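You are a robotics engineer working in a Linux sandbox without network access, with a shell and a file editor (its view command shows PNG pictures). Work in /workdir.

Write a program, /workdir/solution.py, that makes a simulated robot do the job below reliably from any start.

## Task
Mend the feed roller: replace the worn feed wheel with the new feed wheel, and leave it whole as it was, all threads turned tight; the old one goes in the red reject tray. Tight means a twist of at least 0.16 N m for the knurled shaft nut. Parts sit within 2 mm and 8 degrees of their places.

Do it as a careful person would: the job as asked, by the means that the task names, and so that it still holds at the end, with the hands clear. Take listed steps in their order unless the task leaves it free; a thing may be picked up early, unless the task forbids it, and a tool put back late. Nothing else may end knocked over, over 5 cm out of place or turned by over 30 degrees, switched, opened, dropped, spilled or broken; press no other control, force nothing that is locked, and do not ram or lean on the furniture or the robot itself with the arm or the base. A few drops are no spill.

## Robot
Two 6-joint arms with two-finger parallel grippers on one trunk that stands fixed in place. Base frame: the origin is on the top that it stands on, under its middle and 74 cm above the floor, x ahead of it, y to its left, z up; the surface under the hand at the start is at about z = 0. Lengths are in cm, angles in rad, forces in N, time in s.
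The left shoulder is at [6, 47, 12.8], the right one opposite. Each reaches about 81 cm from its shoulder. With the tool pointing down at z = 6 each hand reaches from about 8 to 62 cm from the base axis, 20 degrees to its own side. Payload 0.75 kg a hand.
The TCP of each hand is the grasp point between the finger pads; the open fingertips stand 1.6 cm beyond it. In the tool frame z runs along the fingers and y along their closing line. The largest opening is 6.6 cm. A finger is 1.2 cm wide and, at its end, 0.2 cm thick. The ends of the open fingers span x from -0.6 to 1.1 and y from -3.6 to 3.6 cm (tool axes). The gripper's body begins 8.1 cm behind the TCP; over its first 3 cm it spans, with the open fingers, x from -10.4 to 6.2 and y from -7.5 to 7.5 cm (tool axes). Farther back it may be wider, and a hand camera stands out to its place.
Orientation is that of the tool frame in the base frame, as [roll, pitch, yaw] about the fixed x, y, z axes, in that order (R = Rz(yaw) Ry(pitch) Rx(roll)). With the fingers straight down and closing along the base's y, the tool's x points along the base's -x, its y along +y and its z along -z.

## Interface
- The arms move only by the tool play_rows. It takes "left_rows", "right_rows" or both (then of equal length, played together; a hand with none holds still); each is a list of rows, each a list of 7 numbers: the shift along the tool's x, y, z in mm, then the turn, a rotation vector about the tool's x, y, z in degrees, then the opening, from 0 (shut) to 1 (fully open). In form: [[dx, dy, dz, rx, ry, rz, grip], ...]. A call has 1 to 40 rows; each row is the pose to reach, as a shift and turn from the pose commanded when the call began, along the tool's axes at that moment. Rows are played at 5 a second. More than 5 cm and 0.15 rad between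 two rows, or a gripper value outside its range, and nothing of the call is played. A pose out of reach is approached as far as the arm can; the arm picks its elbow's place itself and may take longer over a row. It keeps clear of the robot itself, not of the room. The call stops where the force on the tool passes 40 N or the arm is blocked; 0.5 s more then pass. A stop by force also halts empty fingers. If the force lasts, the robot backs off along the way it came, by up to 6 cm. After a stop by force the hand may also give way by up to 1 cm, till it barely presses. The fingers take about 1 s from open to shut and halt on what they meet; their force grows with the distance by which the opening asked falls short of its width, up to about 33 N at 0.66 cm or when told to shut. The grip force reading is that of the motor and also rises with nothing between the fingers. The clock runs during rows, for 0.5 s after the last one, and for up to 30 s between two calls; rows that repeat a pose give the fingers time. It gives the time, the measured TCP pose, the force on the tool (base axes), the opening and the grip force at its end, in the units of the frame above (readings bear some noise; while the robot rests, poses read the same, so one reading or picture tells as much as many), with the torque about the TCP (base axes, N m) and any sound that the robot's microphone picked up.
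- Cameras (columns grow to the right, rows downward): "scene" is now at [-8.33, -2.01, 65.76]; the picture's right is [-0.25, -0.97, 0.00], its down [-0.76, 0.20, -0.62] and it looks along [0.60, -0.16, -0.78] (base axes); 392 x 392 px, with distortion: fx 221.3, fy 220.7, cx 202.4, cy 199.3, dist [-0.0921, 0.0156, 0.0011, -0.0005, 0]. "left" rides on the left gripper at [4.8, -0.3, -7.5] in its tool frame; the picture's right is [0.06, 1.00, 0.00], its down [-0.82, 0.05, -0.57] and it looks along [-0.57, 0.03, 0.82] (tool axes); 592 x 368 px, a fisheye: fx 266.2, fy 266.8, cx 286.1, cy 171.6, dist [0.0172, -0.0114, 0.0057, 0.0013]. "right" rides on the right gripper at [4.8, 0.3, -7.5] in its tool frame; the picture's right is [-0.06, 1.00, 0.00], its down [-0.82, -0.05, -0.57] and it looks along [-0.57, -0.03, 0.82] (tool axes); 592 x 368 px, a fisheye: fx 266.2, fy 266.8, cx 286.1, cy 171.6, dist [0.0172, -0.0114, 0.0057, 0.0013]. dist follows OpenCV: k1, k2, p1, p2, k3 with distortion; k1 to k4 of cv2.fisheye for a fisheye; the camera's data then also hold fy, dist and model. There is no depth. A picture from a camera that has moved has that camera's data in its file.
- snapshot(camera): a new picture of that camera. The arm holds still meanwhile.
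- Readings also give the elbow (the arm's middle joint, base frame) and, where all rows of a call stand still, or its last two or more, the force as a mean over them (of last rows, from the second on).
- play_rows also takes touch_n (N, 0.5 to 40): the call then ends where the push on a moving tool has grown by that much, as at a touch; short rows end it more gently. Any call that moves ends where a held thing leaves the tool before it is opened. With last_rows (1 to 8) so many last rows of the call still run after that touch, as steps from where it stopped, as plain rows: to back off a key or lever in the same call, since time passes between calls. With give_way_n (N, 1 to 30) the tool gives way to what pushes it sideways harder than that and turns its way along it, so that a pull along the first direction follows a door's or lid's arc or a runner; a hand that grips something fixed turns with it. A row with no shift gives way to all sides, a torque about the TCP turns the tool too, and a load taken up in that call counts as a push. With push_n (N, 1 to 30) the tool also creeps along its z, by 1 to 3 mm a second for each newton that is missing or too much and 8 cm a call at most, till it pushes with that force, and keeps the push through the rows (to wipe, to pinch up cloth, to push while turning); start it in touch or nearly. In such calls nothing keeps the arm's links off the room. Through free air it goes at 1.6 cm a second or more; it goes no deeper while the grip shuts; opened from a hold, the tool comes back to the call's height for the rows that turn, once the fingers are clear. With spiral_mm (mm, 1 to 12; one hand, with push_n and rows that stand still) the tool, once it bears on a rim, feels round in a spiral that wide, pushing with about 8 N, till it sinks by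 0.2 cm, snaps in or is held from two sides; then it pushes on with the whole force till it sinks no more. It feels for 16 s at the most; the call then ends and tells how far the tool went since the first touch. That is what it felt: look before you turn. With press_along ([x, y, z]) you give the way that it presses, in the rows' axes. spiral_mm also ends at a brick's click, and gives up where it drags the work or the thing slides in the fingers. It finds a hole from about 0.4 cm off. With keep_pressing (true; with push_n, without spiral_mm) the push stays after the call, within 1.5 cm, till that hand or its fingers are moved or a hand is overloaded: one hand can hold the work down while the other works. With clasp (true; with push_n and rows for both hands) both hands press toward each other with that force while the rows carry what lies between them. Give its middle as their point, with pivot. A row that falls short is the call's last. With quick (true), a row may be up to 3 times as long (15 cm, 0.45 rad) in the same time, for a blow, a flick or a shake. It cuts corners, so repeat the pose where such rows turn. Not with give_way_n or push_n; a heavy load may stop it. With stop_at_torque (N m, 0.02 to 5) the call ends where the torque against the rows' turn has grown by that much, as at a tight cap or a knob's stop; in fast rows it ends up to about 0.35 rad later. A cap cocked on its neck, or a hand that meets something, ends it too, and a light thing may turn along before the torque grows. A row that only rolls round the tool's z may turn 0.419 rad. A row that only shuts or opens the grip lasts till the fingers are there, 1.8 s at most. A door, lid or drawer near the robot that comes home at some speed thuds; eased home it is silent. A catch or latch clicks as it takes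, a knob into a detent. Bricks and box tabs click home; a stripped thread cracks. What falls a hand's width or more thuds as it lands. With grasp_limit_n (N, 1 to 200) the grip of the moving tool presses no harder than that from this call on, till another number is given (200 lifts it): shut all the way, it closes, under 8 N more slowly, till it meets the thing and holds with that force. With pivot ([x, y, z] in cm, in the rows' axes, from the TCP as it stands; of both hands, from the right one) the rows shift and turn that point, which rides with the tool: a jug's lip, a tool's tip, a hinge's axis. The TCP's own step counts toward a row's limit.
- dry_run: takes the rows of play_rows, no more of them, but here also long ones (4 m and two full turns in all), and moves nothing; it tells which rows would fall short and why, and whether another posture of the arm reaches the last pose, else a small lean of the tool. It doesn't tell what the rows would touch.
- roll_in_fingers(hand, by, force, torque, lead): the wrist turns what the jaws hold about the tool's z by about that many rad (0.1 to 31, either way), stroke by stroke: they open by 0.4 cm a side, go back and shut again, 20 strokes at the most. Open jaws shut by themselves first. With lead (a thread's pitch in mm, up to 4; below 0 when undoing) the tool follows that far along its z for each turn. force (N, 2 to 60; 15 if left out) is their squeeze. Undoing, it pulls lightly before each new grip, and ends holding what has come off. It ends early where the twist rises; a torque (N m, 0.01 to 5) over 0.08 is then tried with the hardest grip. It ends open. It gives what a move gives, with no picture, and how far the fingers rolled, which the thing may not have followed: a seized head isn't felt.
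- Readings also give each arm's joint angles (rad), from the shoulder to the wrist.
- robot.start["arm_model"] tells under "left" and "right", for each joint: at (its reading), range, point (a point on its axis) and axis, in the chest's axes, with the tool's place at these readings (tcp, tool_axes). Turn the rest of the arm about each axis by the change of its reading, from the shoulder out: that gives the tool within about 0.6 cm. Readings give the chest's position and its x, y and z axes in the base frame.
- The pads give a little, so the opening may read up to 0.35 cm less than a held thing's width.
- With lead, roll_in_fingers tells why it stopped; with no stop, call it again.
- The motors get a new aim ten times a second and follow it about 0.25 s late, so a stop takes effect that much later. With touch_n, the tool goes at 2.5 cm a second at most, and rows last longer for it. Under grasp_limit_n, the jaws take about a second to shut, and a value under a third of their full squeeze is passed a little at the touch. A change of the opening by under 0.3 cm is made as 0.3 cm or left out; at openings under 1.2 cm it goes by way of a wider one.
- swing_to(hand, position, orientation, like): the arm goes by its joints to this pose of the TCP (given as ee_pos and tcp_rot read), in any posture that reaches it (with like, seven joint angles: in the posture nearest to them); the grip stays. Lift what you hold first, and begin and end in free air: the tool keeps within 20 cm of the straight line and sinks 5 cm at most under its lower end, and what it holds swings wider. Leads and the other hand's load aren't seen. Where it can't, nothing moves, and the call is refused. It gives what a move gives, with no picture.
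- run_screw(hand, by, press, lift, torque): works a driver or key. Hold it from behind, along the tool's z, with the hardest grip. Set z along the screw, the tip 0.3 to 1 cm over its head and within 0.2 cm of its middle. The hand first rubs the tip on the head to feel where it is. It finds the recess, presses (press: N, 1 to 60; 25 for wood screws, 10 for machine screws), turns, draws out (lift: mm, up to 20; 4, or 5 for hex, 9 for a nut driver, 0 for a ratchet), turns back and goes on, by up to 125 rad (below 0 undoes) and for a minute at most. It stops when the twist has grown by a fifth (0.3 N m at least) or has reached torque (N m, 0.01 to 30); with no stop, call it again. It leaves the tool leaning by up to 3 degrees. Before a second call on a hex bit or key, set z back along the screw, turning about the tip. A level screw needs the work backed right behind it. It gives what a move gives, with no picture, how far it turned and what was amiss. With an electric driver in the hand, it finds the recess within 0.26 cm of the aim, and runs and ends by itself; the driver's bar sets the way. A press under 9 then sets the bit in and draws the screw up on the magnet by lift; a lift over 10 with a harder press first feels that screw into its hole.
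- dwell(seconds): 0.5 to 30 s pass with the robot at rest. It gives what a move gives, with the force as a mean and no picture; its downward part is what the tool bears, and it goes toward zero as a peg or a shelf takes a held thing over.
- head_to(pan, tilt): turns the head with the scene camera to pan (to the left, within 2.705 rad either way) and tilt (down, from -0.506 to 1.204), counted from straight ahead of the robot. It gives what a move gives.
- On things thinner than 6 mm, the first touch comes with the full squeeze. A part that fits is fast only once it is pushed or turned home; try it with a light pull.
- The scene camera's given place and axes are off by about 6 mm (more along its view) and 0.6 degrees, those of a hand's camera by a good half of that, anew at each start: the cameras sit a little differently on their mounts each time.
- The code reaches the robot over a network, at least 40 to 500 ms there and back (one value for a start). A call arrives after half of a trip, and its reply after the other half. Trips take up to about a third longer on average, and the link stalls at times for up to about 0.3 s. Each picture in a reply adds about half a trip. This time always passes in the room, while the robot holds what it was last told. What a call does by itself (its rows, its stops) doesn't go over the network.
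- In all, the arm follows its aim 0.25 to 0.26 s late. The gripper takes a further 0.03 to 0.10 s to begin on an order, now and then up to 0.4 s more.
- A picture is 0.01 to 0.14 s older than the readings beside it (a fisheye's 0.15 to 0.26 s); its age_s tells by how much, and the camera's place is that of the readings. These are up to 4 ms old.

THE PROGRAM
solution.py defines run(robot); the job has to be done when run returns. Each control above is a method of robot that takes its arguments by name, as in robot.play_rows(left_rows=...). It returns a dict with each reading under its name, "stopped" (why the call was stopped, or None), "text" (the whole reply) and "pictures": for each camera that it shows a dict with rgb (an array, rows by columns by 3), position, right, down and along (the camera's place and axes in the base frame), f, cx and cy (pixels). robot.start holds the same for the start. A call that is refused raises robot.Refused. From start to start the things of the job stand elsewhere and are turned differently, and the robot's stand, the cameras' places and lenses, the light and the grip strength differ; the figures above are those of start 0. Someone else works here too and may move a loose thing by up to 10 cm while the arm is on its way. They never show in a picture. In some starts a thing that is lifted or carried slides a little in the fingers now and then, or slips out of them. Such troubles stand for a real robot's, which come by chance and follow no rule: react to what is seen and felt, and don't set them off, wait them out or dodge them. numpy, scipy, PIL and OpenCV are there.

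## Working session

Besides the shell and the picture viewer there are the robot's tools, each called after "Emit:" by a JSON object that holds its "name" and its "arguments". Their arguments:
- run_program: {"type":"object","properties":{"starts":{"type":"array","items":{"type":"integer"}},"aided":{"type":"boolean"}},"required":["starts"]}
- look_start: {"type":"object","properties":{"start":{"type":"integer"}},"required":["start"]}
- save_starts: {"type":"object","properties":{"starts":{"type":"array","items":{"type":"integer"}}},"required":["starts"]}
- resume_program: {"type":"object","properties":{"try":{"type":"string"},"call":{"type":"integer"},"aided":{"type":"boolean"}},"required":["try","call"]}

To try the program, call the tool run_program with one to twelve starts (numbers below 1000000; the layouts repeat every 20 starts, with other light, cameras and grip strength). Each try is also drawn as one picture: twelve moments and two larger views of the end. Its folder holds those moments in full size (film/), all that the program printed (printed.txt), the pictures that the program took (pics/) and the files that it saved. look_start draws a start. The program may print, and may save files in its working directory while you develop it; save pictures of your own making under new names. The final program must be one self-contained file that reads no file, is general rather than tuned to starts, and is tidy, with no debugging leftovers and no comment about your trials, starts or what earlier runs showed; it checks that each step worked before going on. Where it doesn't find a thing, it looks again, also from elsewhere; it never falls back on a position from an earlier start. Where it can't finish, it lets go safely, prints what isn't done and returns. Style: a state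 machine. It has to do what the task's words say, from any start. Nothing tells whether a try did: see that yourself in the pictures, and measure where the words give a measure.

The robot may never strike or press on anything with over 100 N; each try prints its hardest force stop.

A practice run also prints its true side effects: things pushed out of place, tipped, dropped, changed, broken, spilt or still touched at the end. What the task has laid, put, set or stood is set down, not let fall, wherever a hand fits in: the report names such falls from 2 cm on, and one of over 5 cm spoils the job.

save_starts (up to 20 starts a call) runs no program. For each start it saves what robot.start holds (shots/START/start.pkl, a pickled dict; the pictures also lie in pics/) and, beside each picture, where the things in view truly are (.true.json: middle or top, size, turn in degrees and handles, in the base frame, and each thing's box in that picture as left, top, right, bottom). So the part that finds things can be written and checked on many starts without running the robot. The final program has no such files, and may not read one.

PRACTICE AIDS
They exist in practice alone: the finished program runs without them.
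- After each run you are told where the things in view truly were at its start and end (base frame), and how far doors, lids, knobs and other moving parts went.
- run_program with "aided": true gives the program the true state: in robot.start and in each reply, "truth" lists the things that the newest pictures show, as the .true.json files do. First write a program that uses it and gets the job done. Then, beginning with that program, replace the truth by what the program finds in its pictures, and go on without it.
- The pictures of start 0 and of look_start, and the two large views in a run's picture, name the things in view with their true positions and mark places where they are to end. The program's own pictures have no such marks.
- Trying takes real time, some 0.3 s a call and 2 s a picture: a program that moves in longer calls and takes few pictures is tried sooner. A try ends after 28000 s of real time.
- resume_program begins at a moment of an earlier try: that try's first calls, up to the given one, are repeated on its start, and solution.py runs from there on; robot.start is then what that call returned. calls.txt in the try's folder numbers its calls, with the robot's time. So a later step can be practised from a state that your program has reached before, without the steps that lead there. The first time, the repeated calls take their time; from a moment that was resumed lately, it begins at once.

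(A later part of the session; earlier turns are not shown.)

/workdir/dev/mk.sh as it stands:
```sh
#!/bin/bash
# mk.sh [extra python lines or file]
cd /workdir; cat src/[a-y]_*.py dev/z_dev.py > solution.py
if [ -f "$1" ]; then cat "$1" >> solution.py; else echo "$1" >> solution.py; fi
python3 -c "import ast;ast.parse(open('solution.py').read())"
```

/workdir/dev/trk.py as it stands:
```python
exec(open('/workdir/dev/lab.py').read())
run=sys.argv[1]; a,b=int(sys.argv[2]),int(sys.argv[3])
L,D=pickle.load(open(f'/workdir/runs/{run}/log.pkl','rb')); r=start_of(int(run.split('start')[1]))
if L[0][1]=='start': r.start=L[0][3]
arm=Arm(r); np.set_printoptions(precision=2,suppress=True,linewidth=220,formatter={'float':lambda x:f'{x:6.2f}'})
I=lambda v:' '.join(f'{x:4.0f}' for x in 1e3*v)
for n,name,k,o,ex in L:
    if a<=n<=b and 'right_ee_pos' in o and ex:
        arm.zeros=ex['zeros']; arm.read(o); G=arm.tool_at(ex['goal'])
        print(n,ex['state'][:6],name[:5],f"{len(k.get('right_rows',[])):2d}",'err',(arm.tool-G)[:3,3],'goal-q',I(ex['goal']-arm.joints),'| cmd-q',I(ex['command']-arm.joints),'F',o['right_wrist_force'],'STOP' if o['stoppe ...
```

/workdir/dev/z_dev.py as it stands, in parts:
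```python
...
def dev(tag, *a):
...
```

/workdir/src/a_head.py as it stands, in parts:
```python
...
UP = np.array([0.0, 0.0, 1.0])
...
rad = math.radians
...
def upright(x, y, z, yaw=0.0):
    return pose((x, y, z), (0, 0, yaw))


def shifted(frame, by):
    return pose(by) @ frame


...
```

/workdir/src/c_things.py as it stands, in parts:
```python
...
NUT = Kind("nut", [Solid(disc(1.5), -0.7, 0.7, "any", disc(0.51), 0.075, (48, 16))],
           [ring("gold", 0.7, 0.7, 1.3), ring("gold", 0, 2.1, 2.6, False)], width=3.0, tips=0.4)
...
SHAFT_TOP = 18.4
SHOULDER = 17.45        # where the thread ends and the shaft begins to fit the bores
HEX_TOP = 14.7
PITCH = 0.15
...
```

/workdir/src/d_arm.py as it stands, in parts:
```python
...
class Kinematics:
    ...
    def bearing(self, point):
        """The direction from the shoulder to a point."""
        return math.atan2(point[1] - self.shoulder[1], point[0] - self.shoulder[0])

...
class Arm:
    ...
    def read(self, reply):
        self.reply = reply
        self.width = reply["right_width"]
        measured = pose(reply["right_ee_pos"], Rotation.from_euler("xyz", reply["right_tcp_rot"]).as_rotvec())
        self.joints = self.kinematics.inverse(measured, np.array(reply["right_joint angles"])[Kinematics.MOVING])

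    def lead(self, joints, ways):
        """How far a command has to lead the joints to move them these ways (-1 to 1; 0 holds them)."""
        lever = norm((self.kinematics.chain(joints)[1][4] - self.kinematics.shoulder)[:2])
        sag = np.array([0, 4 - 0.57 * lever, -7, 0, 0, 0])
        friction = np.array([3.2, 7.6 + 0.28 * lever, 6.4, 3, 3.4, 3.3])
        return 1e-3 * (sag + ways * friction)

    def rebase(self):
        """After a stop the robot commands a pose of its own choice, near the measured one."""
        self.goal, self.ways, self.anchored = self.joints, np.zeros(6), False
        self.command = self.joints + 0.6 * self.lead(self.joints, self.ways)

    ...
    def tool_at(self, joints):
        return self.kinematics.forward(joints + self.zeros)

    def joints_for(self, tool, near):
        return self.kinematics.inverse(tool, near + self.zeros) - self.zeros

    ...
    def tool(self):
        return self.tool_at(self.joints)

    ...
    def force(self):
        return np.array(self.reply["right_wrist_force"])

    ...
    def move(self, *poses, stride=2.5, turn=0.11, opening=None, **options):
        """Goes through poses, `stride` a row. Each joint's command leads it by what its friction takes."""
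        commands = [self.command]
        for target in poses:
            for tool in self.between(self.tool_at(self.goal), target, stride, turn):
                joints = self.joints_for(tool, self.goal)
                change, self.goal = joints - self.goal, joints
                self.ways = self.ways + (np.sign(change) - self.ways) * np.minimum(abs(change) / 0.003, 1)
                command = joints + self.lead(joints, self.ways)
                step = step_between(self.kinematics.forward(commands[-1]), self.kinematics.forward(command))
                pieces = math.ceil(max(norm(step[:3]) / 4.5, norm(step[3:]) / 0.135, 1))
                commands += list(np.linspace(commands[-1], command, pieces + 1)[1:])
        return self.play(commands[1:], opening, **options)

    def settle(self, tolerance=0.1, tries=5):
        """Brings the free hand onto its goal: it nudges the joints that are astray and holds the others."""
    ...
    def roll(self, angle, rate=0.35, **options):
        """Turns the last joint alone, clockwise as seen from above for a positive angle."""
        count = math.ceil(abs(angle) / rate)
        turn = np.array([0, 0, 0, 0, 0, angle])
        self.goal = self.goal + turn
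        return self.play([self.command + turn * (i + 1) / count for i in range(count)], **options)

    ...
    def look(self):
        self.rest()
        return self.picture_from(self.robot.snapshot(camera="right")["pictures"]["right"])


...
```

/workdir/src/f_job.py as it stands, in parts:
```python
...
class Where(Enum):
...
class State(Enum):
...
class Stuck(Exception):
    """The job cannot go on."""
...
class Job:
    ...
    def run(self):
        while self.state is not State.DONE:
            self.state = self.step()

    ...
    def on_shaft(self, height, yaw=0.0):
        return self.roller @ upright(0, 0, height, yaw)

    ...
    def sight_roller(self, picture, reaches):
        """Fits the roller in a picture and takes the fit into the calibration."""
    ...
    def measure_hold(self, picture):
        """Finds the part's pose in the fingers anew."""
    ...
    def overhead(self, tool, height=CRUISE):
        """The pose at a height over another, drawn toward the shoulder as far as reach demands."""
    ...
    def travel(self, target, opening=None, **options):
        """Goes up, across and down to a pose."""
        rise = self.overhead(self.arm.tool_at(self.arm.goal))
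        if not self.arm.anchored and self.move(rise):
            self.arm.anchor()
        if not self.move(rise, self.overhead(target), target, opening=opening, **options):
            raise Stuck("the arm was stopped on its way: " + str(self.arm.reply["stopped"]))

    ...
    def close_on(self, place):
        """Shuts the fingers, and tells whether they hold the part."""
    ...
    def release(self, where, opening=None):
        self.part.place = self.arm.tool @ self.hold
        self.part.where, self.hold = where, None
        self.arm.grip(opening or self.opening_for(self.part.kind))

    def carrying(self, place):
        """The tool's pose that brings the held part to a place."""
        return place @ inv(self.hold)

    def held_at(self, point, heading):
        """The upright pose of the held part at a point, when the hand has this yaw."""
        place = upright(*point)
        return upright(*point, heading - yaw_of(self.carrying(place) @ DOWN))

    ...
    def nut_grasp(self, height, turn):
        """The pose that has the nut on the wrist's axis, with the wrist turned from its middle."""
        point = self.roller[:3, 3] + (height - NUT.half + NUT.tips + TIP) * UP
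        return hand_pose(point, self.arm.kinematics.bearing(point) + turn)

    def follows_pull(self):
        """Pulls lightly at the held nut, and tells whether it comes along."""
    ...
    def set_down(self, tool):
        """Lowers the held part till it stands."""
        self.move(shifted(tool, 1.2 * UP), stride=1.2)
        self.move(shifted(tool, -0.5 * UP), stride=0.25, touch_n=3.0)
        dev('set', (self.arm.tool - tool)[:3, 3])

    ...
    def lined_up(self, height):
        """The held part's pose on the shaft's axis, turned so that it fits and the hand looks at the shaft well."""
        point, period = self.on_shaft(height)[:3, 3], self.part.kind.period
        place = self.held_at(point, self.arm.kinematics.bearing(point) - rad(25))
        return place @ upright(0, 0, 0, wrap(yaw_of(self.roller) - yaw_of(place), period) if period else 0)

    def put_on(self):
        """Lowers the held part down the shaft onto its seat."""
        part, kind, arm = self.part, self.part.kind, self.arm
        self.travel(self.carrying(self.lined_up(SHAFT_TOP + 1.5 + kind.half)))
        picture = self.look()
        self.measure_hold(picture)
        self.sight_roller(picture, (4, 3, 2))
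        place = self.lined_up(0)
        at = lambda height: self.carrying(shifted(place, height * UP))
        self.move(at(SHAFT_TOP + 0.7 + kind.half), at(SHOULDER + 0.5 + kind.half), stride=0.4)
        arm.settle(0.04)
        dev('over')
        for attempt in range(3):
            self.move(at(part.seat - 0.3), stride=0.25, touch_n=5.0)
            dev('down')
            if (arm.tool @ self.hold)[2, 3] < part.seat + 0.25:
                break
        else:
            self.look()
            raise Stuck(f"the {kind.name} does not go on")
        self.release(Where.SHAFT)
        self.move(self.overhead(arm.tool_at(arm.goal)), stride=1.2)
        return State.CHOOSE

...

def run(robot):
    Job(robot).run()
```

Emit:
{"name": "resume_program", "arguments": {"try": "016_start0", "call": 203, "aided": true}}

```text
start 0: the program ran to its end; ended at 458 s after 50 calls; force stops 0; side effects: roll wheel is still touched; picture: runs/018_start0/film.png
truly, at the start (base frame, cm): feed wheel middle [39.6, -14.5, 5.6], turned -90.0 degrees; wheel spacer middle [39.6, -14.5, 7.6], turned -90.0 degrees; feed wheel middle [31.3, -21.6, 1.2], turned 110.0 degrees; wheel spacer middle [39.6, -14.5, 11.6], turned -90.0 degrees; feed wheel middle [39.6, -14.5, 13.6], turned -90.0 degrees; ball bearing middle [39.6, -14.5, 15.4], turned -90.0 degrees; chain sprocket middle [39.6, -14.5, 16.8], turned -90.0 degrees; knurled shaft nut middle [39.6, -14.5, 18.3], turned -90.0 degrees; worn feed wheel middle [39.6, -14.5, 9.6], turned -90.0 degrees; red reject tray top [50.6, -0.5, 0.4], turned -90.0 degrees; rail thumb nut middle [28.6, 41.5, 2.7], turned -90.0 degrees; terminal rail middle [34.1, 39.0, 3.1], turned -90.0 degrees; rail thumb nut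 middle [28.6, 36.5, 2.7], turned -90.0 degrees; housing end plate middle [40.6, 39.0, 3.4], turned -90.0 degrees; cable grommet middle [23.9, 34.0, 2.7], turned -90.0 degrees; housing parts board middle [35.1, 39.0, 1.3], turned -90.0 degrees
truly, at the end (base frame, cm): feed wheel middle [39.6, -14.5, 5.6], turned -90.0 degrees; wheel spacer middle [39.6, -14.5, 7.6], turned -90.0 degrees; feed wheel middle [39.6, -14.5, 16.1], turned -75.0 degrees; wheel spacer middle [29.5, -30.8, 0.8], turned -60.0 degrees; feed wheel middle [30.8, -3.7, 1.2], turned -1.0 degrees; ball bearing middle [22.3, -15.7, 0.6], turned -30.0 degrees; chain sprocket middle [37.4, -27.5, 0.8], turned -93.0 degrees; knurled shaft nut middle [28.3, -9.6, 0.7], turned -15.0 degrees; worn feed wheel middle [50.4, -0.6, 1.6], turned -67.0 degrees; red reject tray top [50.6, -0.5, 0.4], turned -90.0 degrees; reject tray middle [50.6, -0.5, 1.5], turned -90.0 degrees; rail thumb nut middle [28.6, 41.5, 2.7], turned -90.0 degrees; terminal rail middle [34.1, 39.0, 3.1], turned -90.0 degrees; rail thumb nut middle [28.6, 36.5, 2.7], turned -90.0 degrees; housing end plate middle [40.6, 39.0, 3.4], turned -90.0 degrees; cable grommet middle [23.9, 34.0, 2.7], turned -90.0 degrees
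truly, parts that move: housing front flange turns from 0 (shut) to 110 (open) degrees: -0 at the start, -0 to -0 on the way, -0 at the end; housing rear flange turns from 0 (shut) to 110 (open) degrees: -0 at the start, -0 to -0 on the way, -0 at the end
 yaw -180.0 F [3.9, 3.6, 8.9] Mz 0.0 w 4.77   err [-0.   -0.09  0.01] yawerr 0.0 ttilt 1
224 set 0 0.2 part [-0.05  0.18 18.91] yaw 179.8 F [3.2, 3.9, -0.5] Mz 0.0 w 4.77   err [ 0.05 -0.02  0.01] yawerr 0.8 ttilt 1
225   in part [ 0.01  0.18 18.41] yaw 179.9 F [3.6, 3.6, 0.4] Mz 0.02 w 4.77   err [ 0.01 -0.02  0.01] yawerr 0.9 ttilt 1
228 set 0 -0.3 part [-0.04 -0.26 19.03] yaw 179.8 F [0.3, 0.0, -3.1] Mz 0.01 w 4.77   err [ 0.06 -0.06  0.03] yawerr 0.8 ttilt 1
229   in part [ 0.02 -0.24 18.03] yaw 179.9 F [4.3, 5.7, 0.5] Mz 0.0 w 4.77   err [ 0.02 -0.04  0.03] yawerr 0.9 ttilt 1
232 above hex part [ 0.08  0.03 16.21] yaw 179.9 F [2.9, 1.9, 1.3] Mz 0.01 w 4.77   err [-0.02 -0.07  0.01] yawerr 0.9 ttilt 1
234 set 0 0 0 part [ 0.07  0.02 16.07] yaw 179.9 F [2.1, 1.6, 0.5] Mz -0.01 w 4.77   err [-0.03 -0.08 -0.03] yawerr 0.9 ttilt 1
235   in part [ 0.04 -0.01 15.08] yaw 180.0 F [1.7, 0.7, 1.7] Mz 0.0 w 4.77   err [ 0.04 -0.01 -0.02] yawerr 1.0 ttilt 1
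237 set 0.15 0 0 part [ 0.18 -0.04 16.14] yaw 179.9 F [-4.6, -4.1, -1.2] Mz -0.07 w 4.77   err [ 0.08 -0.04 -0.06] yawerr -0.1 ttilt 1
238   in part [ 0.14 -0.05 16.05] yaw 180.0 F [-0.8, -1.5, 18.9] Mz 0.01 w 4.77   err [ 0.04 -0.05 -0.05] yawerr -0.0 ttilt 1
240 set 0 0.15 0 part [ 0.06  0.08 16.4 ] yaw 179.7 F [-2.3, -2.5, 1.0] Mz 0.0 w 4.77   err [ 0.06 -0.02 -0.  ] yawerr 0.7 ttilt 1
241   in part [ 0.1   0.08 16.05] yaw 179.7 F [-0.2, -2.1, 18.4] Mz -0.02 w 4.77   err [ 0.   -0.02 -0.05] yawerr 0.7 ttilt 1
243 set 0 0 4 part [-0.03  0.04 16.49] yaw -176.0 F [2.7, 3.1, 0.8] Mz 0.0 w 4.77   err [ 0.07 -0.06 -0.01] yawerr 0.0 ttilt 1
244   in part [ 0.    0.06 16.07] yaw -175.8 F [0.9, 1.3, 13.5] Mz -0.03 w 4.77   err [ 0.   -0.04 -0.03] yawerr 0.2 ttilt 1
246 set 0 0 7 part [-0.06 -0.05 16.88] yaw -173.4 F [2.1, 1.9, 0.5] Mz -0.02 w 4.77   err [ 0.04 -0.05 -0.02] yawerr 0.6 ttilt 1
247   in part [ 0.   -0.03 15.99] yaw -172.7 F [-0.7, 0.8, 11.2] Mz -0.02 w 4.77   err [ 0.   -0.03 -0.01] yawerr 0.3 ttilt 1
249 set 0 0 -10 part [ 0.   -0.09 16.38] yaw 170.1 F [-2.8, -3.4, -1.8] Mz 0.03 w 4.77   err [ 0.   -0.09 -0.02] yawerr 0.1 ttilt 1
250   in part [ 0.02 -0.06 15.98] yaw 170.0 F [-1.0, -1.6, 17.7] Mz 0.12 w 4.77   err [ 0.02 -0.06 -0.02] yawerr -0.0 ttilt 1
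252 set 0 0 15 part [ 0.03 -0.03 16.42] yaw -165.2 F [3.6, 4.5, 0.1] Mz 0.02 w 4.77   err [ 0.03 -0.03  0.02] yawerr 0.8 ttilt 1
253   in part [ 0.04 -0.07 16.05] yaw -165.0 F [-0.4, 1.1, 13.5] Mz 0.0 w 4.77   err [ 0.04 -0.07 -0.05] yawerr 0.0 ttilt 1
```

```bash
cd /workdir; head -16 runs/018_start0/printed.txt | cut -c1-170; python3 dev/trk.py 018_start0 204 253 | cut -c1-170
```

```text
208 hold feed wheel 0.96 72 [ 0.01  0.08 20.95] yaw 179.8 tilt [0.4  0.94] H [-0.46 -0.02  1.1 ] err [ 0.01 -0.02  0.05] yawerr 0.8 ttilt 1
208 sight 0.84 86 tip [-0.11  0.09  0.08]
209 over part [-0.04 -0.02 19.1 ] yaw 179.9 F [5.5, 4.6, 0.9] Mz -0.01 w 4.77   err [ 0.06 -0.02 -0.  ] yawerr 0.9 ttilt 1
210 set 0 0 part [-0.02 -0.01 19.02] yaw 179.9 F [4.6, 4.7, 1.2] Mz -0.01 w 4.77   err [ 0.08 -0.11  0.02] yawerr 0.9 ttilt 1
211   in part [ 0.01 -0.06 18.05] yaw 179.9 F [4.4, 5.2, 0.9] Mz 0.02 w 4.77   err [ 0.01 -0.06 -0.05] yawerr 0.9 ttilt 1
213 set 0.2 0 part [ 0.19 -0.04 18.93] yaw -179.9 F [-2.9, -3.2, -1.9] Mz 0.02 w 4.77   err [-0.01 -0.04  0.03] yawerr 0.1 ttilt 1
214   in part [ 0.25  0.02 18.72] yaw -179.9 F [2.6, 1.9, 13.7] Mz 0.01 w 4.8   err [ 0.05 -0.08  0.02] yawerr 0.1 ttilt 2
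218 set 0.3 0 part [ 0.28 -0.03 19.01] yaw -179.9 F [-0.4, -0.5, -1.7] Mz -0.01 w 4.77   err [-0.02 -0.03  0.01] yawerr 0.1 ttilt 1
219   in part [ 0.3   0.01 18.71] yaw -180.0 F [3.9, 3.6, 8.9] Mz 0.0 w 4.77   err [-0.   -0.09  0.01] yawerr 0.0 ttilt 1
224 set 0 0.2 part [-0.05  0.18 18.91] yaw 179.8 F [3.2, 3.9, -0.5] Mz 0.0 w 4.77   err [ 0.05 -0.02  0.01] yawerr 0.8 ttilt 1
225   in part [ 0.01  0.18 18.41] yaw 179.9 F [3.6, 3.6, 0.4] Mz 0.02 w 4.77   err [ 0.01 -0.02  0.01] yawerr 0.9 ttilt 1
228 set 0 -0.3 part [-0.04 -0.26 19.03] yaw 179.8 F [0.3, 0.0, -3.1] Mz 0.01 w 4.77   err [ 0.06 -0.06  0.03] yawerr 0.8 ttilt 1
229   in part [ 0.02 -0.24 18.03] yaw 179.9 F [4.3, 5.7, 0.5] Mz 0.0 w 4.77   err [ 0.02 -0.04  0.03] yawerr 0.9 ttilt 1
232 above hex part [ 0.08  0.03 16.21] yaw 179.9 F [2.9, 1.9, 1.3] Mz 0.01 w 4.77   err [-0.02 -0.07  0.01] yawerr 0.9 ttilt 1
234 set 0 0 0 part [ 0.07  0.02 16.07] yaw 179.9 F [2.1, 1.6, 0.5] Mz -0.01 w 4.77   err [-0.03 -0.08 -0.03] yawerr 0.9 ttilt 1
235   in part [ 0.04 -0.01 15.08] yaw 180.0 F [1.7, 0.7, 1.7] Mz 0.0 w 4.77   err [ 0.04 -0.01 -0.02] yawerr 1.0 ttilt 1
204 PUT_ON play_  8 err [ -0.16  -0.17   1.07] goal-q    2   27    3   -4    1    8 | cmd-q    2   -6  -10   -3    4    6 F [-1.2, 0.2, -3.8] 
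205 PUT_ON swing  0 err [ -0.17  -0.22   1.20] goal-q    2   28    6   -1   -4    8 | cmd-q    2   -5   -7   -1   -0    5 F [-1.1, -0.3, -0.7] 
206 PUT_ON play_ 35 err [  0.05   0.05  -0.13] goal-q    1   -4    2   -3   -0   -4 | cmd-q   -2  -47    2   -0   -3   -1 F [4.9, 6.2, 0.6] 
207 PUT_ON dwell  0 err [  0.04   0.03  -0.13] goal-q    1   -2   -1   -2    2   -4 | cmd-q   -2  -46   -1    1   -1   -1 F [5.3, 5.4, 1.6] 
209 PUT_ON play_  6 err [ -0.04  -0.02  -0.05] goal-q   -2    1   -3    3    1   -3 | cmd-q   -5  -42   -3    6   -3   -4 F [5.5, 4.6, 0.9] 
210 PUT_ON play_  1 err [ -0.02  -0.01   0.07] goal-q    1    0    2   -2   -3   -0 | cmd-q   -2  -43    2    1   -7   -1 F [4.6, 4.7, 1.2] 
211 PUT_ON play_  5 err [  0.01  -0.06   0.00] goal-q    2    1   -1   -2   -1    0 | cmd-q   -1  -42   -2    1   -4   -1 F [4.4, 5.2, 0.9] 
212 PUT_ON play_  4 err [ -0.04  -0.06  -0.09] goal-q    1    5  -11   -3    8    1 | cmd-q   -2    2  -24    0   12   -2 F [-5.3, -3.5, -2.5] 
213 PUT_ON play_  2 err [ -0.01  -0.04  -0.02] goal-q    1    2   -3   -1    2    3 | cmd-q    4   -0  -17   -4    5    2 F [-2.9, -3.2, -1.9] 
214 PUT_ON play_  5 err [  0.04   0.01   0.66] goal-q    0    9    9    0   -4    2 | cmd-q    3   -8    8   -3   -7    2 F [2.6, 1.9, 13.7] 
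215 PUT_ON play_  4 err [ -0.09  -0.00  -0.06] goal-q   -2    6  -11    0    9    1 | cmd-q   -1    1  -24   -3   12   -1 F [-4.3, -3.6, -2.4] 
216 PUT_ON play_  2 err [ -0.01  -0.02  -0.11] goal-q   -1   -0   -3    3    2    1 | cmd-q   -4   -2  -17    3    5    0 F [-4.1, -3.5, -1.1] 
217 PUT_ON play_  2 err [ -0.03  -0.07  -0.06] goal-q   -0    1   -3    2   -1    2 | cmd-q   -3  -22  -17    5    3    1 F [-1.8, -2.1, -3.0] 
218 PUT_ON play_  2 err [ -0.02  -0.03   0.06] goal-q   -0    0    1    0   -3    2 | cmd-q    0  -23  -12   -1   -3   -0 F [-0.4, -0.5, -1.7] 
219 PUT_ON play_  5 err [ -0.01  -0.00   0.65] goal-q   -1    7   11    1   -9    0 | cmd-q   -1  -24   11    1  -12    0 F [3.9, 3.6, 8.9] 
220 PUT_ON play_  4 err [  0.00  -0.10   0.23] goal-q    1    6   -1    1   -0    2 | cmd-q    4  -31  -15    1    3    5 F [-1.8, -1.3, -3.1] 
221 PUT_ON play_  2 err [  0.00  -0.03  -0.27] goal-q   -0   -4   -2    1   -0    4 | cmd-q    3   -6   -8   -0   -0    2 F [-3.6, -4.5, -1.7] 
222 PUT_ON play_  2 err [  0.03  -0.01  -0.21] goal-q   -0   -5    1    2   -2   -3 | cmd-q   -0  -48  -12    1   -2    0 F [0.9, 0.6, -1.7] 
223 PUT_ON play_  2 err [  0.09   0.10  -0.10] goal-q   -0   -3    1   -0    5   -3 | cmd-q    0  -46   -7    3    2    0 F [2.7, 3.7, -0.5] 
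224 PUT_ON play_  2 err [ -0.05  -0.01  -0.04] goal-q   -1   -3    3    0   -6   -4 | cmd-q   -1  -46   -4    1   -3   -1 F [3.2, 3.9, -0.5] 
225 PUT_ON play_  5 err [  0.00  -0.03   0.36] goal-q    1    8    0   -1    1   -1 | cmd-q    1  -36   -0   -1   -2   -1 F [3.6, 3.6, 0.4] 
226 PUT_ON play_  4 err [  0.10  -0.05   0.09] goal-q    3   -4    9   -1   -8   -0 | cmd-q   -0  -47   -4   -1   -4   -3 F [-0.8, 0.5, -2.5] 
227 PUT_ON play_  2 err [  0.02   0.08  -0.20] goal-q   -1   -2   -3   -1    6   -3 | cmd-q    3  -45   -4    0    2   -3 F [4.0, 3.5, -0.1] 
228 PUT_ON play_  2 err [ -0.04   0.04   0.08] goal-q   -1   -2    6   -1   -6   -4 | cmd-q   -0  -45   -8   -0   -3   -1 F [0.3, 0.0, -3.1] 
229 PUT_ON play_  5 err [  0.02   0.06  -0.03] goal-q   -1   -0   -0    0    3   -2 | cmd-q   -1  -43   -1    0   -0   -2 F [4.3, 5.7, 0.5] 
230 PUT_ON play_  4 err [  0.04  -0.00  -0.16] goal-q    0   -2   -3    1    3   -2 | cmd-q    3   -4  -16    1    7    1 F [-3.6, -4.0, -2.9] 
231 PUT_ON play_  2 err [  0.03  -0.01  -0.04] goal-q    1   -4    4    0   -4   -2 | cmd-q    0  -24   -9   -0   -1   -0 F [0.1, -0.3, -1.3] 
232 PUT_ON play_  9 err [  0.08   0.03  -0.09] goal-q    0   -2   -0    1    4   -2 | cmd-q    0  -24   -1    1    0   -2 F [2.9, 1.9, 1.3] 
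233 PUT_ON play_  1 err [  0.08   0.03  -0.11] goal-q    0   -2   -1    1    4   -2 | cmd-q    0  -24   -1    1    1   -2 F [3.2, 2.7, 0.8] 
234 PUT_ON play_  1 err [  0.06   0.02  -0.13] goal-q    0   -1   -2    1    5   -2 | cmd-q    0  -23   -3    1    2   -2 F [2.1, 1.6, 0.5] 
235 PUT_ON play_  5 err [  0.03  -0.01  -0.12] goal-q   -0   -1   -3    2    4   -1 | cmd-q   -0  -11   -3    2    0   -1 F [1.7, 0.7, 1.7] 
236 PUT_ON play_  4 err [  0.01  -0.01  -0.01] goal-q    0   -3    4    0   -5   -2 | cmd-q    0  -33   -9    0   -2   -2 F [-1.8, -1.9, -3.4] 
237 PUT_ON play_  1 err [  0.03  -0.04  -0.06] goal-q    2   -2    1   -1   -2    0 | cmd-q   -1   -4  -12   -1   -0   -2 F [-4.6, -4.1, -1.2] 
238 PUT_ON play_  5 err [ -0.02  -0.06   0.85] goal-q    1   11   12   -1  -14    0 | cmd-q   -1    9   11   -1  -17   -2 F [-0.8, -1.5, 18.9] 
239 PUT_ON play_  4 err [  0.04  -0.13   0.33] goal-q    3    5    3   -0   -5    2 | cmd-q    3  -36  -10   -0   -2    3 F [-0.1, 0.2, -1.8] 
240 PUT_ON play_  1 err [  0.05  -0.08   0.20] goal-q    1    5   -1    2    1   -3 | cmd-q    4    3  -14    2    2   -1 F [-2.3, -2.5, 1.0] 
241 PUT_ON play_  6 err [  0.09  -0.07   0.84] goal-q    1    8   15    3  -14   -5 | cmd-q    4    7   15    3  -18   -2 F [-0.2, -2.1, 18.4] 
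242 PUT_ON play_  4 err [ -0.05   0.01   0.16] goal-q   -1    5   -1    1    1   -3 | cmd-q   -2  -36  -15    1    5   -4 F [-0.9, -0.7, -3.4] 
243 PUT_ON play_  1 err [ -0.03   0.03   0.28] goal-q   -1    3    5    0   -5   -0 | cmd-q   -2  -39    5   -1   -8   -4 F [2.7, 3.1, 0.8] 
244 PUT_ON play_  6 err [ -0.01   0.05   0.86] goal-q   -1   16    5   -1   -1    3 | cmd-q   -1   -4    4   -2   -4    0 F [0.9, 1.3, 13.5] 
245 PUT_ON play_  4 err [ -0.09  -0.03   0.62] goal-q   -1   14   -1    1    1    3 | cmd-q   -2  -14  -15    1    4    7 F [-2.9, -2.4, -2.3] 
246 PUT_ON play_  2 err [ -0.07  -0.05   0.68] goal-q   -1   13    3    3   -4   -8 | cmd-q   -2  -23    3    1   -8  -11 F [2.1, 1.9, 0.5] 
247 PUT_ON play_  5 err [ -0.01  -0.04   0.78] goal-q    0   14    4    1   -3    6 | cmd-q   -1   -2    3   -0   -7    2 F [-0.7, 0.8, 11.2] 
248 PUT_ON play_  4 err [ -0.01  -0.19   0.52] goal-q    1   13   -3    4   -0    4 | cmd-q    1   -8  -16    4    3    7 F [-3.5, -2.8, -3.0] 
249 PUT_ON play_  2 err [  0.00  -0.09   0.18] goal-q    1    5   -1    1   -0    2 | cmd-q    0   -2  -15    3   -0    5 F [-2.8, -3.4, -1.8] 
250 PUT_ON play_  6 err [  0.01  -0.07   0.78] goal-q    2   11    9   -2   -9    2 | cmd-q    1    7    8    0  -13    5 F [-1.0, -1.6, 17.7] 
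251 PUT_ON play_  4 err [ -0.05  -0.13   0.24] goal-q    1    7   -2    0   -2    1 | cmd-q    1  -32  -16   -0    1   -3 F [-1.1, -1.1, -2.6] 
252 PUT_ON play_  3 err [  0.03  -0.03   0.21] goal-q    2    3    2   -2   -1   -1 | cmd-q    1  -39    1   -4   -4   -4 F [3.6, 4.5, 0.1] 
253 PUT_ON play_  6 err [  0.03  -0.08   0.84] goal-q    2   14    6   -1   -6    2 | cmd-q    1   -5    6   -4   -9   -1 F [-0.4, 1.1, 13.5] 
```

```bash
cd /workdir; python3 - <<'E'
s=open('src/d_arm.py').read()
s=s.replace('''        commands = [self.command]
''','''        commands, reached = [self.command], self.joints
''')
s=s.replace('''                joints = self.joints_for(tool, self.goal)
                change, self.goal = joints - self.goal, joints
                self.ways = self.ways + (np.sign(change) - self.ways) * np.minimum(abs(change) / 0.003, 1)
                command = joints + self.lead(joints, self.ways)
''','''                self.goal = self.joints_for(tool, self.goal)
                self.ways, reached = np.clip(self.ways + (self.goal - reached) / 0.0012, -1, 1), self.goal
                command = self.goal + self.lead(self.goal, self.ways)
''')
open('src/d_arm.py','w').write(s)
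E
cat > /tmp/x.py <<'E'
RESUME=('016_start0',203)
def EXPERIMENT(job):
    arm=job.arm; arm.rebase(); part=job.part; kind=part.kind
    job.travel(job.carrying(job.lined_up(SHAFT_TOP + 1.5 + kind.half)))
    p=job.look(); job.measure_hold(p); job.sight_roller(p,(4,3,2))
    place=job.lined_up(0); L=14.85+kind.half
    at=lambda h,dx=0,dy=0,yaw=0: job.carrying(shifted(place,np.array([dx,dy,h]))@upright(0,0,0,rad(yaw)))
    z=lambda:(arm.tool@job.hold)[2,3]
    job.move(at(SHAFT_TOP + 0.7 + kind.half), at(SHOULDER + 0.5 + kind.half), stride=0.4)
    job.move(at(L+0.4),stride=0.3); dev('above hex')
    for d,R,A in ((0.3,0.25,0),(0.3,0.25,3),(0.5,0.35,3),(0.3,0.35,5)):
      out=[]
      for a in (0,72,144,216,288):
        dx,dy=0.04+0.15*math.cos(rad(a)),-0.03+0.15*math.sin(rad(a))
        job.move(at(L+0.5),stride=0.3); job.move(at(L+0.3,dx,dy),at(L-d,dx,dy),stride=0.2); n=0; F=arm.force[2]
        while z()>L-0.17 and n<3:
            k=np.arange(12*n+1,12*n+13); r=R*np.sqrt(k/36)
            job.move(*[at(L-d,dx+ri*math.cos(ki*0.9),dy+ri*math.sin(ki*0.9),A*math.sin(ki*1.57)) for ki,ri in zip(k,r)]); n+=1
        out.append((n if z()<=L-0.17 else 'X',round(z()-L,2),float(F)))
      print(d,R,A,[tuple(float(v) if not isinstance(v,str) else v for v in o) for o in out])
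    job.move(at(L+0.5),stride=0.3); job.measure_hold(job.look())
E
dev/mk.sh /tmp/x.py
```

```text
(no output)
```

Emit:
{"name": "resume_program", "arguments": {"try": "016_start0", "call": 203, "aided": true}}

```text
start 0: the program ran to its end; ended at 543 s after 75 calls; force stops 0; side effects: roll wheel is still touched; picture: runs/019_start0/film.png
truly, at the start (base frame, cm): feed wheel middle [39.6, -14.5, 5.6], turned -90.0 degrees; wheel spacer middle [39.6, -14.5, 7.6], turned -90.0 degrees; feed wheel middle [31.3, -21.6, 1.2], turned 110.0 degrees; wheel spacer middle [39.6, -14.5, 11.6], turned -90.0 degrees; feed wheel middle [39.6, -14.5, 13.6], turned -90.0 degrees; ball bearing middle [39.6, -14.5, 15.4], turned -90.0 degrees; chain sprocket middle [39.6, -14.5, 16.8], turned -90.0 degrees; knurled shaft nut middle [39.6, -14.5, 18.3], turned -90.0 degrees; worn feed wheel middle [39.6, -14.5, 9.6], turned -90.0 degrees; red reject tray top [50.6, -0.5, 0.4], turned -90.0 degrees; rail thumb nut middle [28.6, 41.5, 2.7], turned -90.0 degrees; terminal rail middle [34.1, 39.0, 3.1], turned -90.0 degrees; rail thumb nut middle [28.6, 36.5, 2.7], turned -90.0 degrees; housing end plate middle [40.6, 39.0, 3.4], turned -90.0 degrees; cable grommet middle [23.9, 34.0, 2.7], turned -90.0 degrees; housing parts board middle [35.1, 39.0, 1.3], turned -90.0 degrees
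truly, at the end (base frame, cm): feed wheel middle [39.6, -14.5, 5.6], turned -90.0 degrees; wheel spacer middle [39.6, -14.5, 7.6], turned -90.0 degrees; feed wheel middle [39.6, -14.4, 16.4], turned -90.0 degrees; wheel spacer middle [29.5, -30.8, 0.8], turned -60.0 degrees; feed wheel middle [30.8, -3.7, 1.2], turned -1.0 degrees; ball bearing middle [22.3, -15.7, 0.6], turned -30.0 degrees; chain sprocket middle [37.4, -27.5, 0.8], turned -93.0 degrees; knurled shaft nut middle [28.3, -9.6, 0.7], turned -15.0 degrees; worn feed wheel middle [50.4, -0.6, 1.6], turned -67.0 degrees; red reject tray top [50.6, -0.5, 0.4], turned -90.0 degrees; reject tray middle [50.6, -0.5, 1.5], turned -90.0 degrees; rail thumb nut middle [28.6, 41.5, 2.7], turned -90.0 degrees; terminal rail middle [34.1, 39.0, 3.1], turned -90.0 degrees; rail thumb nut middle [28.6, 36.5, 2.7], turned -90.0 degrees; housing end plate middle [40.6, 39.0, 3.4], turned -90.0 degrees; cable grommet middle [23.9, 34.0, 2.7], turned -90.0 degrees
209 hold feed wheel 0.95 71 [-0.02  0.01 20.94] yaw 179.9 tilt [0.57 0.91] H [-0.46 -0.02  1.1 ] err [-0.02  0.01  0.04] yawerr 0.9 ttilt 1
209 sight 0.84 87 tip [-0.09  0.07  0.07]
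211 above hex part [ 0.05 -0.01 16.3 ] yaw -179.8 F [3.3, 4.1, 0.7] Mz 0.03 w 4.77   err [ 0.05 -0.01  0.  ] yawerr 0.2 ttilt 1
0.3 0.25 0 [('X', -0.1, 15.8), ('X', -0.15, 15.9), (1.0, -0.39, 9.3), (0.0, -0.46, 1.0), (0.0, -0.49, 1.3)]
0.3 0.25 3 [(3.0, -0.26, 15.2), ('X', -0.16, 14.9), (1.0, -0.44, 9.6), (0.0, -0.42, 2.1), (0.0, -0.39, 1.5)]
0.5 0.35 3 [(1.0, -0.57, 16.4), (1.0, -0.62, 16.0), (1.0, -0.66, 3.3), (0.0, -0.69, 0.8), (2.0, -0.71, 12.3)]
0.3 0.35 5 [(2.0, -0.39, 15.2), (1.0, -0.47, 15.4), (1.0, -0.43, 14.9), (0.0, -0.51, 2.5), (1.0, -0.42, 9.6)]
278 hold feed wheel 0.97 72 [-0.03  0.07 16.38] yaw -179.9 tilt [1.12 0.18] H [-0.46 -0.02  1.09] err [-0.03 -0.03 -0.02] yawerr 0.1 ttilt 0
```

```bash
cd /workdir; python3 - <<'E'
s=open('src/f_job.py').read()
a=s.index('    def put_on(self):'); b=s.index('def run(robot):')
s=s[:a]+'''    def foot(self):
        """The height of the held part's underside."""
        return (self.arm.tool @ self.hold)[2, 3] - self.part.kind.half

    def pass_step(self, place, level):
        """Lowers the held part past a step of the shaft; where it bears on it, it feels round for the way in."""
        def at(x=0.0, y=0.0, yaw=0.0):
            return self.carrying(shifted(place, (x, y, level - 0.55 + self.part.kind.half)) @ upright(0, 0, 0, yaw))
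        self.move(at(), stride=0.3)
        dev('step', level)
        for radius, twist in ((0.35, rad(5)), (0.5, rad(9))):
            for rows in np.arange(1, 37).reshape(3, 12):
                if self.foot() < level - 0.27:
                    return True
                widths = radius * np.sqrt(rows / 36)
                self.move(*map(at, widths * np.cos(0.9 * rows), widths * np.sin(0.9 * rows),
                               twist * np.sin(rows * math.pi / 2)))
                dev('  felt')
        return self.foot() < level - 0.27

    def put_on(self):
        """Lowers the held part down the shaft onto its seat."""
        part, kind, arm = self.part, self.part.kind, self.arm
        self.travel(self.carrying(self.lined_up(SHAFT_TOP + 1.5 + kind.half)))
        picture = self.look()
        self.measure_hold(picture)
        self.sight_roller(picture, (4, 3, 2))
        place = self.lined_up(0)
        self.move(self.carrying(shifted(place, (SHAFT_TOP + 0.6 + kind.half) * UP)), stride=0.4)
        for level in (SHOULDER, HEX_TOP):
            if level > part.seat and not self.pass_step(place, level):
                self.look()
                raise Stuck(f"the {kind.name} does not go on")
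        self.move(self.carrying(shifted(place, (part.seat - 0.25) * UP)), stride=0.35)
        dev('seat')
        self.measure_hold(self.look())
        self.release(Where.SHAFT)
        self.move(self.overhead(arm.tool_at(arm.goal)), stride=1.2)
        return State.CHOOSE

    def screw_on(self):
        arm, stroke = self.arm, 5.0
        point = self.on_shaft(0)[:3, 3]
        heading = arm.kinematics.bearing(point) + stroke / 2
        self.travel(self.carrying(self.held_at(point + (SHAFT_TOP + 1.5 + NUT.half) * UP, heading)))
        self.measure_hold(self.look())
        place = self.held_at(point + (SHAFT_TOP + NUT.half) * UP, heading)
        self.move(self.carrying(shifted(place, 0.4 * UP)), stride=0.3)
        arm.settle(0.07)
        dev('over')
        self.move(self.carrying(shifted(place, -0.3 * UP)), stride=0.2)
        dev('press')
        for turn in (1, 2, 3, 4, 5):
            self.move(*[self.carrying(shifted(place, -0.3 * UP) @ upright(0, 0, 0, -turn + k / 8)) for k in range(7, -1, -1)], turn=0.13)
            dev('turned', turn)
        if self.follows_pull():
            raise Stuck("not caught")
        height = SHAFT_TOP + NUT.half - PITCH * stroke / (2 * math.pi)
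        for strokes in range(9):
            self.release(Where.SHAFT)
            arm.roll(-stroke, rate=0.4)
            self.move(self.nut_grasp(height, stroke / 2), stride=0.6)
            arm.settle(0.1)
            if not self.close_on(self.on_shaft(height)):
                raise Stuck("the nut could not be gripped")
            done = arm.roll(stroke, rate=0.2, stop_at_torque=0.12)
            dev('stroke', strokes, arm.reply['stopped'])
            height -= PITCH * stroke / (2 * math.pi)
            if not done:
                break
        for k in range(6):
            arm.roll(0.06, rate=0.03)
            dev('tighten', arm.joints[5])
            if abs(arm.reply["right_moment"][2]) > 0.3:
                break
        self.release(Where.SHAFT)
        self.move(self.overhead(arm.tool_at(arm.goal)), stride=1.2)
        return State.DONE


'''+s[b:]
s=s.replace('''        self.move(shifted(tool, 1.2 * UP), stride=1.2)
        self.move(shifted(tool, -0.5 * UP), stride=0.25, touch_n=3.0)
''','''        self.move(shifted(tool, 1.2 * UP), stride=1.2)
        self.move(shifted(tool, -0.2 * UP), stride=0.3, touch_n=20.0)
''')
open('src/f_job.py','w').write(s)
E
sed -i 's/^HEX_TOP = 14.7/HEX_TOP = 14.75/' src/c_things.py
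cat > /tmp/x.py <<'E'
RESUME=('016_start0',203)
def EXPERIMENT(job):
    job.arm.rebase(); job.run()
E
dev/mk.sh /tmp/x.py
```

```text
(no output)
```

Emit:
{"name": "resume_program", "arguments": {"try": "016_start0", "call": 203, "aided": true}}

```text
start 0: the program ran to its end; ended at 674 s after 154 calls; force stops 0; side effects: none; picture: runs/020_start0/film.png
truly, at the start (base frame, cm): feed wheel middle [39.6, -14.5, 5.6], turned -90.0 degrees; wheel spacer middle [39.6, -14.5, 7.6], turned -90.0 degrees; feed wheel middle [31.3, -21.6, 1.2], turned 110.0 degrees; wheel spacer middle [39.6, -14.5, 11.6], turned -90.0 degrees; feed wheel middle [39.6, -14.5, 13.6], turned -90.0 degrees; ball bearing middle [39.6, -14.5, 15.4], turned -90.0 degrees; chain sprocket middle [39.6, -14.5, 16.8], turned -90.0 degrees; knurled shaft nut middle [39.6, -14.5, 18.3], turned -90.0 degrees; worn feed wheel middle [39.6, -14.5, 9.6], turned -90.0 degrees; red reject tray top [50.6, -0.5, 0.4], turned -90.0 degrees; rail thumb nut middle [28.6, 41.5, 2.7], turned -90.0 degrees; terminal rail middle [34.1, 39.0, 3.1], turned -90.0 degrees; rail thumb nut middle [28.6, 36.5, 2.7], turned -90.0 degrees; housing end plate middle [40.6, 39.0, 3.4], turned -90.0 degrees; cable grommet middle [23.9, 34.0, 2.7], turned -90.0 degrees; housing parts board middle [35.1, 39.0, 1.3], turned -90.0 degrees
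truly, at the end (base frame, cm): feed wheel middle [39.6, -14.5, 5.6], turned -90.0 degrees; wheel spacer middle [39.6, -14.5, 7.6], turned -90.0 degrees; feed wheel middle [39.6, -14.5, 9.6], turned -90.0 degrees; feed wheel middle [39.6, -14.5, 13.6], turned -91.0 degrees; ball bearing middle [39.6, -14.5, 15.4], turned -75.0 degrees; chain sprocket middle [39.6, -14.5, 16.8], turned -92.0 degrees; knurled shaft nut middle [39.6, -14.5, 18.3], turned -2.0 degrees; worn feed wheel middle [50.4, -0.6, 1.6], turned -67.0 degrees; red reject tray top [50.6, -0.5, 0.4], turned -90.0 degrees; reject tray middle [50.6, -0.5, 1.5], turned -90.0 degrees; rail thumb nut middle [28.6, 41.5, 2.7], turned -90.0 degrees; terminal rail middle [34.1, 39.0, 3.1], turned -90.0 degrees; rail thumb nut middle [28.6, 36.5, 2.7], turned -90.0 degrees; housing end plate middle [40.6, 39.0, 3.4], turned -90.0 degrees; cable grommet middle [23.9, 34.0, 2.7], turned -90.0 degrees; housing parts board middle [35.1, 39.0, 1.3], turned -90.0 degrees
truly, parts that move: housing rear flange turns from 0 (shut) to 110 (open) degrees: -0 at the start, -0 to -0 on the way, -0 at the end; housing front flange turns from 0 (shut) to 110 (open) degrees: -0 at the start, -0 to -0 on the way, -0 at the end
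, 1.0] Mz 0.04 w 2.91   err [-0.01 -0.07  0.  ] yawerr 0.0 ttilt 0
314 turned 2 part [ 0.   -0.04 19.  ] yaw 97.8 F [4.2, 5.4, -2.6] Mz 0.03 w 2.91   err [ 0.   -0.04 -0.  ] yawerr 0.0 ttilt 0
315 turned 3 part [ 0.03 -0.03 18.96] yaw 40.2 F [5.2, 4.3, -0.9] Mz 0.01 w 2.91   err [ 0.03 -0.03 -0.04] yawerr 0.0 ttilt 0
316 turned 4 part [ 0.05 -0.05 18.94] yaw -17.2 F [3.3, 4.0, 5.6] Mz 0.03 w 2.91   err [ 0.05 -0.05 -0.06] yawerr 0.0 ttilt 0
317 turned 5 part [ 0.03 -0.09 18.87] yaw -74.5 F [-2.4, -4.1, 0.7] Mz -0.01 w 2.91   err [ 0.03 -0.09 -0.03] yawerr 0.0 ttilt 0
318 pull [-0.    0.01  0.01] part [ 0.02 -0.09 18.88] yaw -74.8 F [-3.3, -4.3, -6.2] Mz 0.01 w 2.91   err [ 0.02 -0.09 -0.02] yawerr 0.0 ttilt 0
324 stroke 0 None part [-0.05 -0.08 18.9 ] yaw 74.2 F [-4.5, -5.0, 0.7] Mz 0.03 w 2.82   err [-0.05 -0.08  0.1 ] yawerr 0.0 ttilt 0
329 stroke 1 None part [-0.07 -0.05 18.75] yaw 74.2 F [5.2, 2.4, 0.2] Mz 0.02 w 2.91   err [-0.07 -0.05  0.05] yawerr 0.0 ttilt 0
334 stroke 2 None part [-0.04 -0.1  18.62] yaw 74.2 F [-0.9, -0.9, 3.6] Mz 0.08 w 2.82   err [-0.04 -0.1   0.02] yawerr 0.0 ttilt 0
339 stroke 3 None part [-0.03 -0.05 18.55] yaw 73.9 F [5.1, 1.9, 0.5] Mz 0.05 w 2.91   err [-0.03 -0.05  0.05] yawerr 0.0 ttilt 0
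344 stroke 4 None part [-0.02 -0.07 18.37] yaw 74.1 F [-1.2, -2.0, 0.2] Mz 0.02 w 2.82   err [-0.02 -0.07  0.07] yawerr 0.0 ttilt 0
349 stroke 5 stopped in row 13 (right hand): the torque grew by the amount asked; the commanded pose is now the measured one part [ 0.11  0.   18.35] yaw -126.4 F [0.5, -0.1, 0.3] Mz -0.13 w 2.85 STOP  err [0.11 0.   0.05] yawerr 0.0 ttilt 0
350 tighten -0.24082268349413452 part [ 0.12 -0.01 18.34] yaw -128.1 F [0.2, 0.5, 1.1] Mz 0.14 w 2.85   err [ 0.12 -0.01  0.04] yawerr 0.0 ttilt 0
351 tighten -0.1830653146064921 part [ 0.11 -0.02 18.34] yaw -131.3 F [1.0, 0.8, 1.3] Mz 0.15 w 2.82   err [ 0.11 -0.02  0.04] yawerr 0.0 ttilt 0
352 tighten -0.12959485725293618 part [ 0.11 -0.03 18.34] yaw -134.4 F [1.5, 0.8, 1.3] Mz 0.22 w 2.82   err [ 0.11 -0.03  0.04] yawerr 0.0 ttilt 0
353 tighten -0.07002520058328217 part [ 0.11 -0.04 18.34] yaw -137.9 F [1.3, 1.7, 2.3] Mz 0.24 w 2.82   err [ 0.11 -0.04  0.04] yawerr 0.0 ttilt 0
354 tighten -0.015236556822958623 part [ 0.1  -0.05 18.34] yaw -141.0 F [0.7, 1.0, 2.2] Mz 0.28 w 2.82   err [ 0.1  -0.05  0.04] yawerr 0.0 ttilt 0
355 tighten 0.04648851038028514 part [ 0.1  -0.07 18.34] yaw -144.5 F [-0.2, -0.8, 0.2] Mz 0.32 w 2.82   err [ 0.1  -0.07  0.04] yawerr 0.0 ttilt 0
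```

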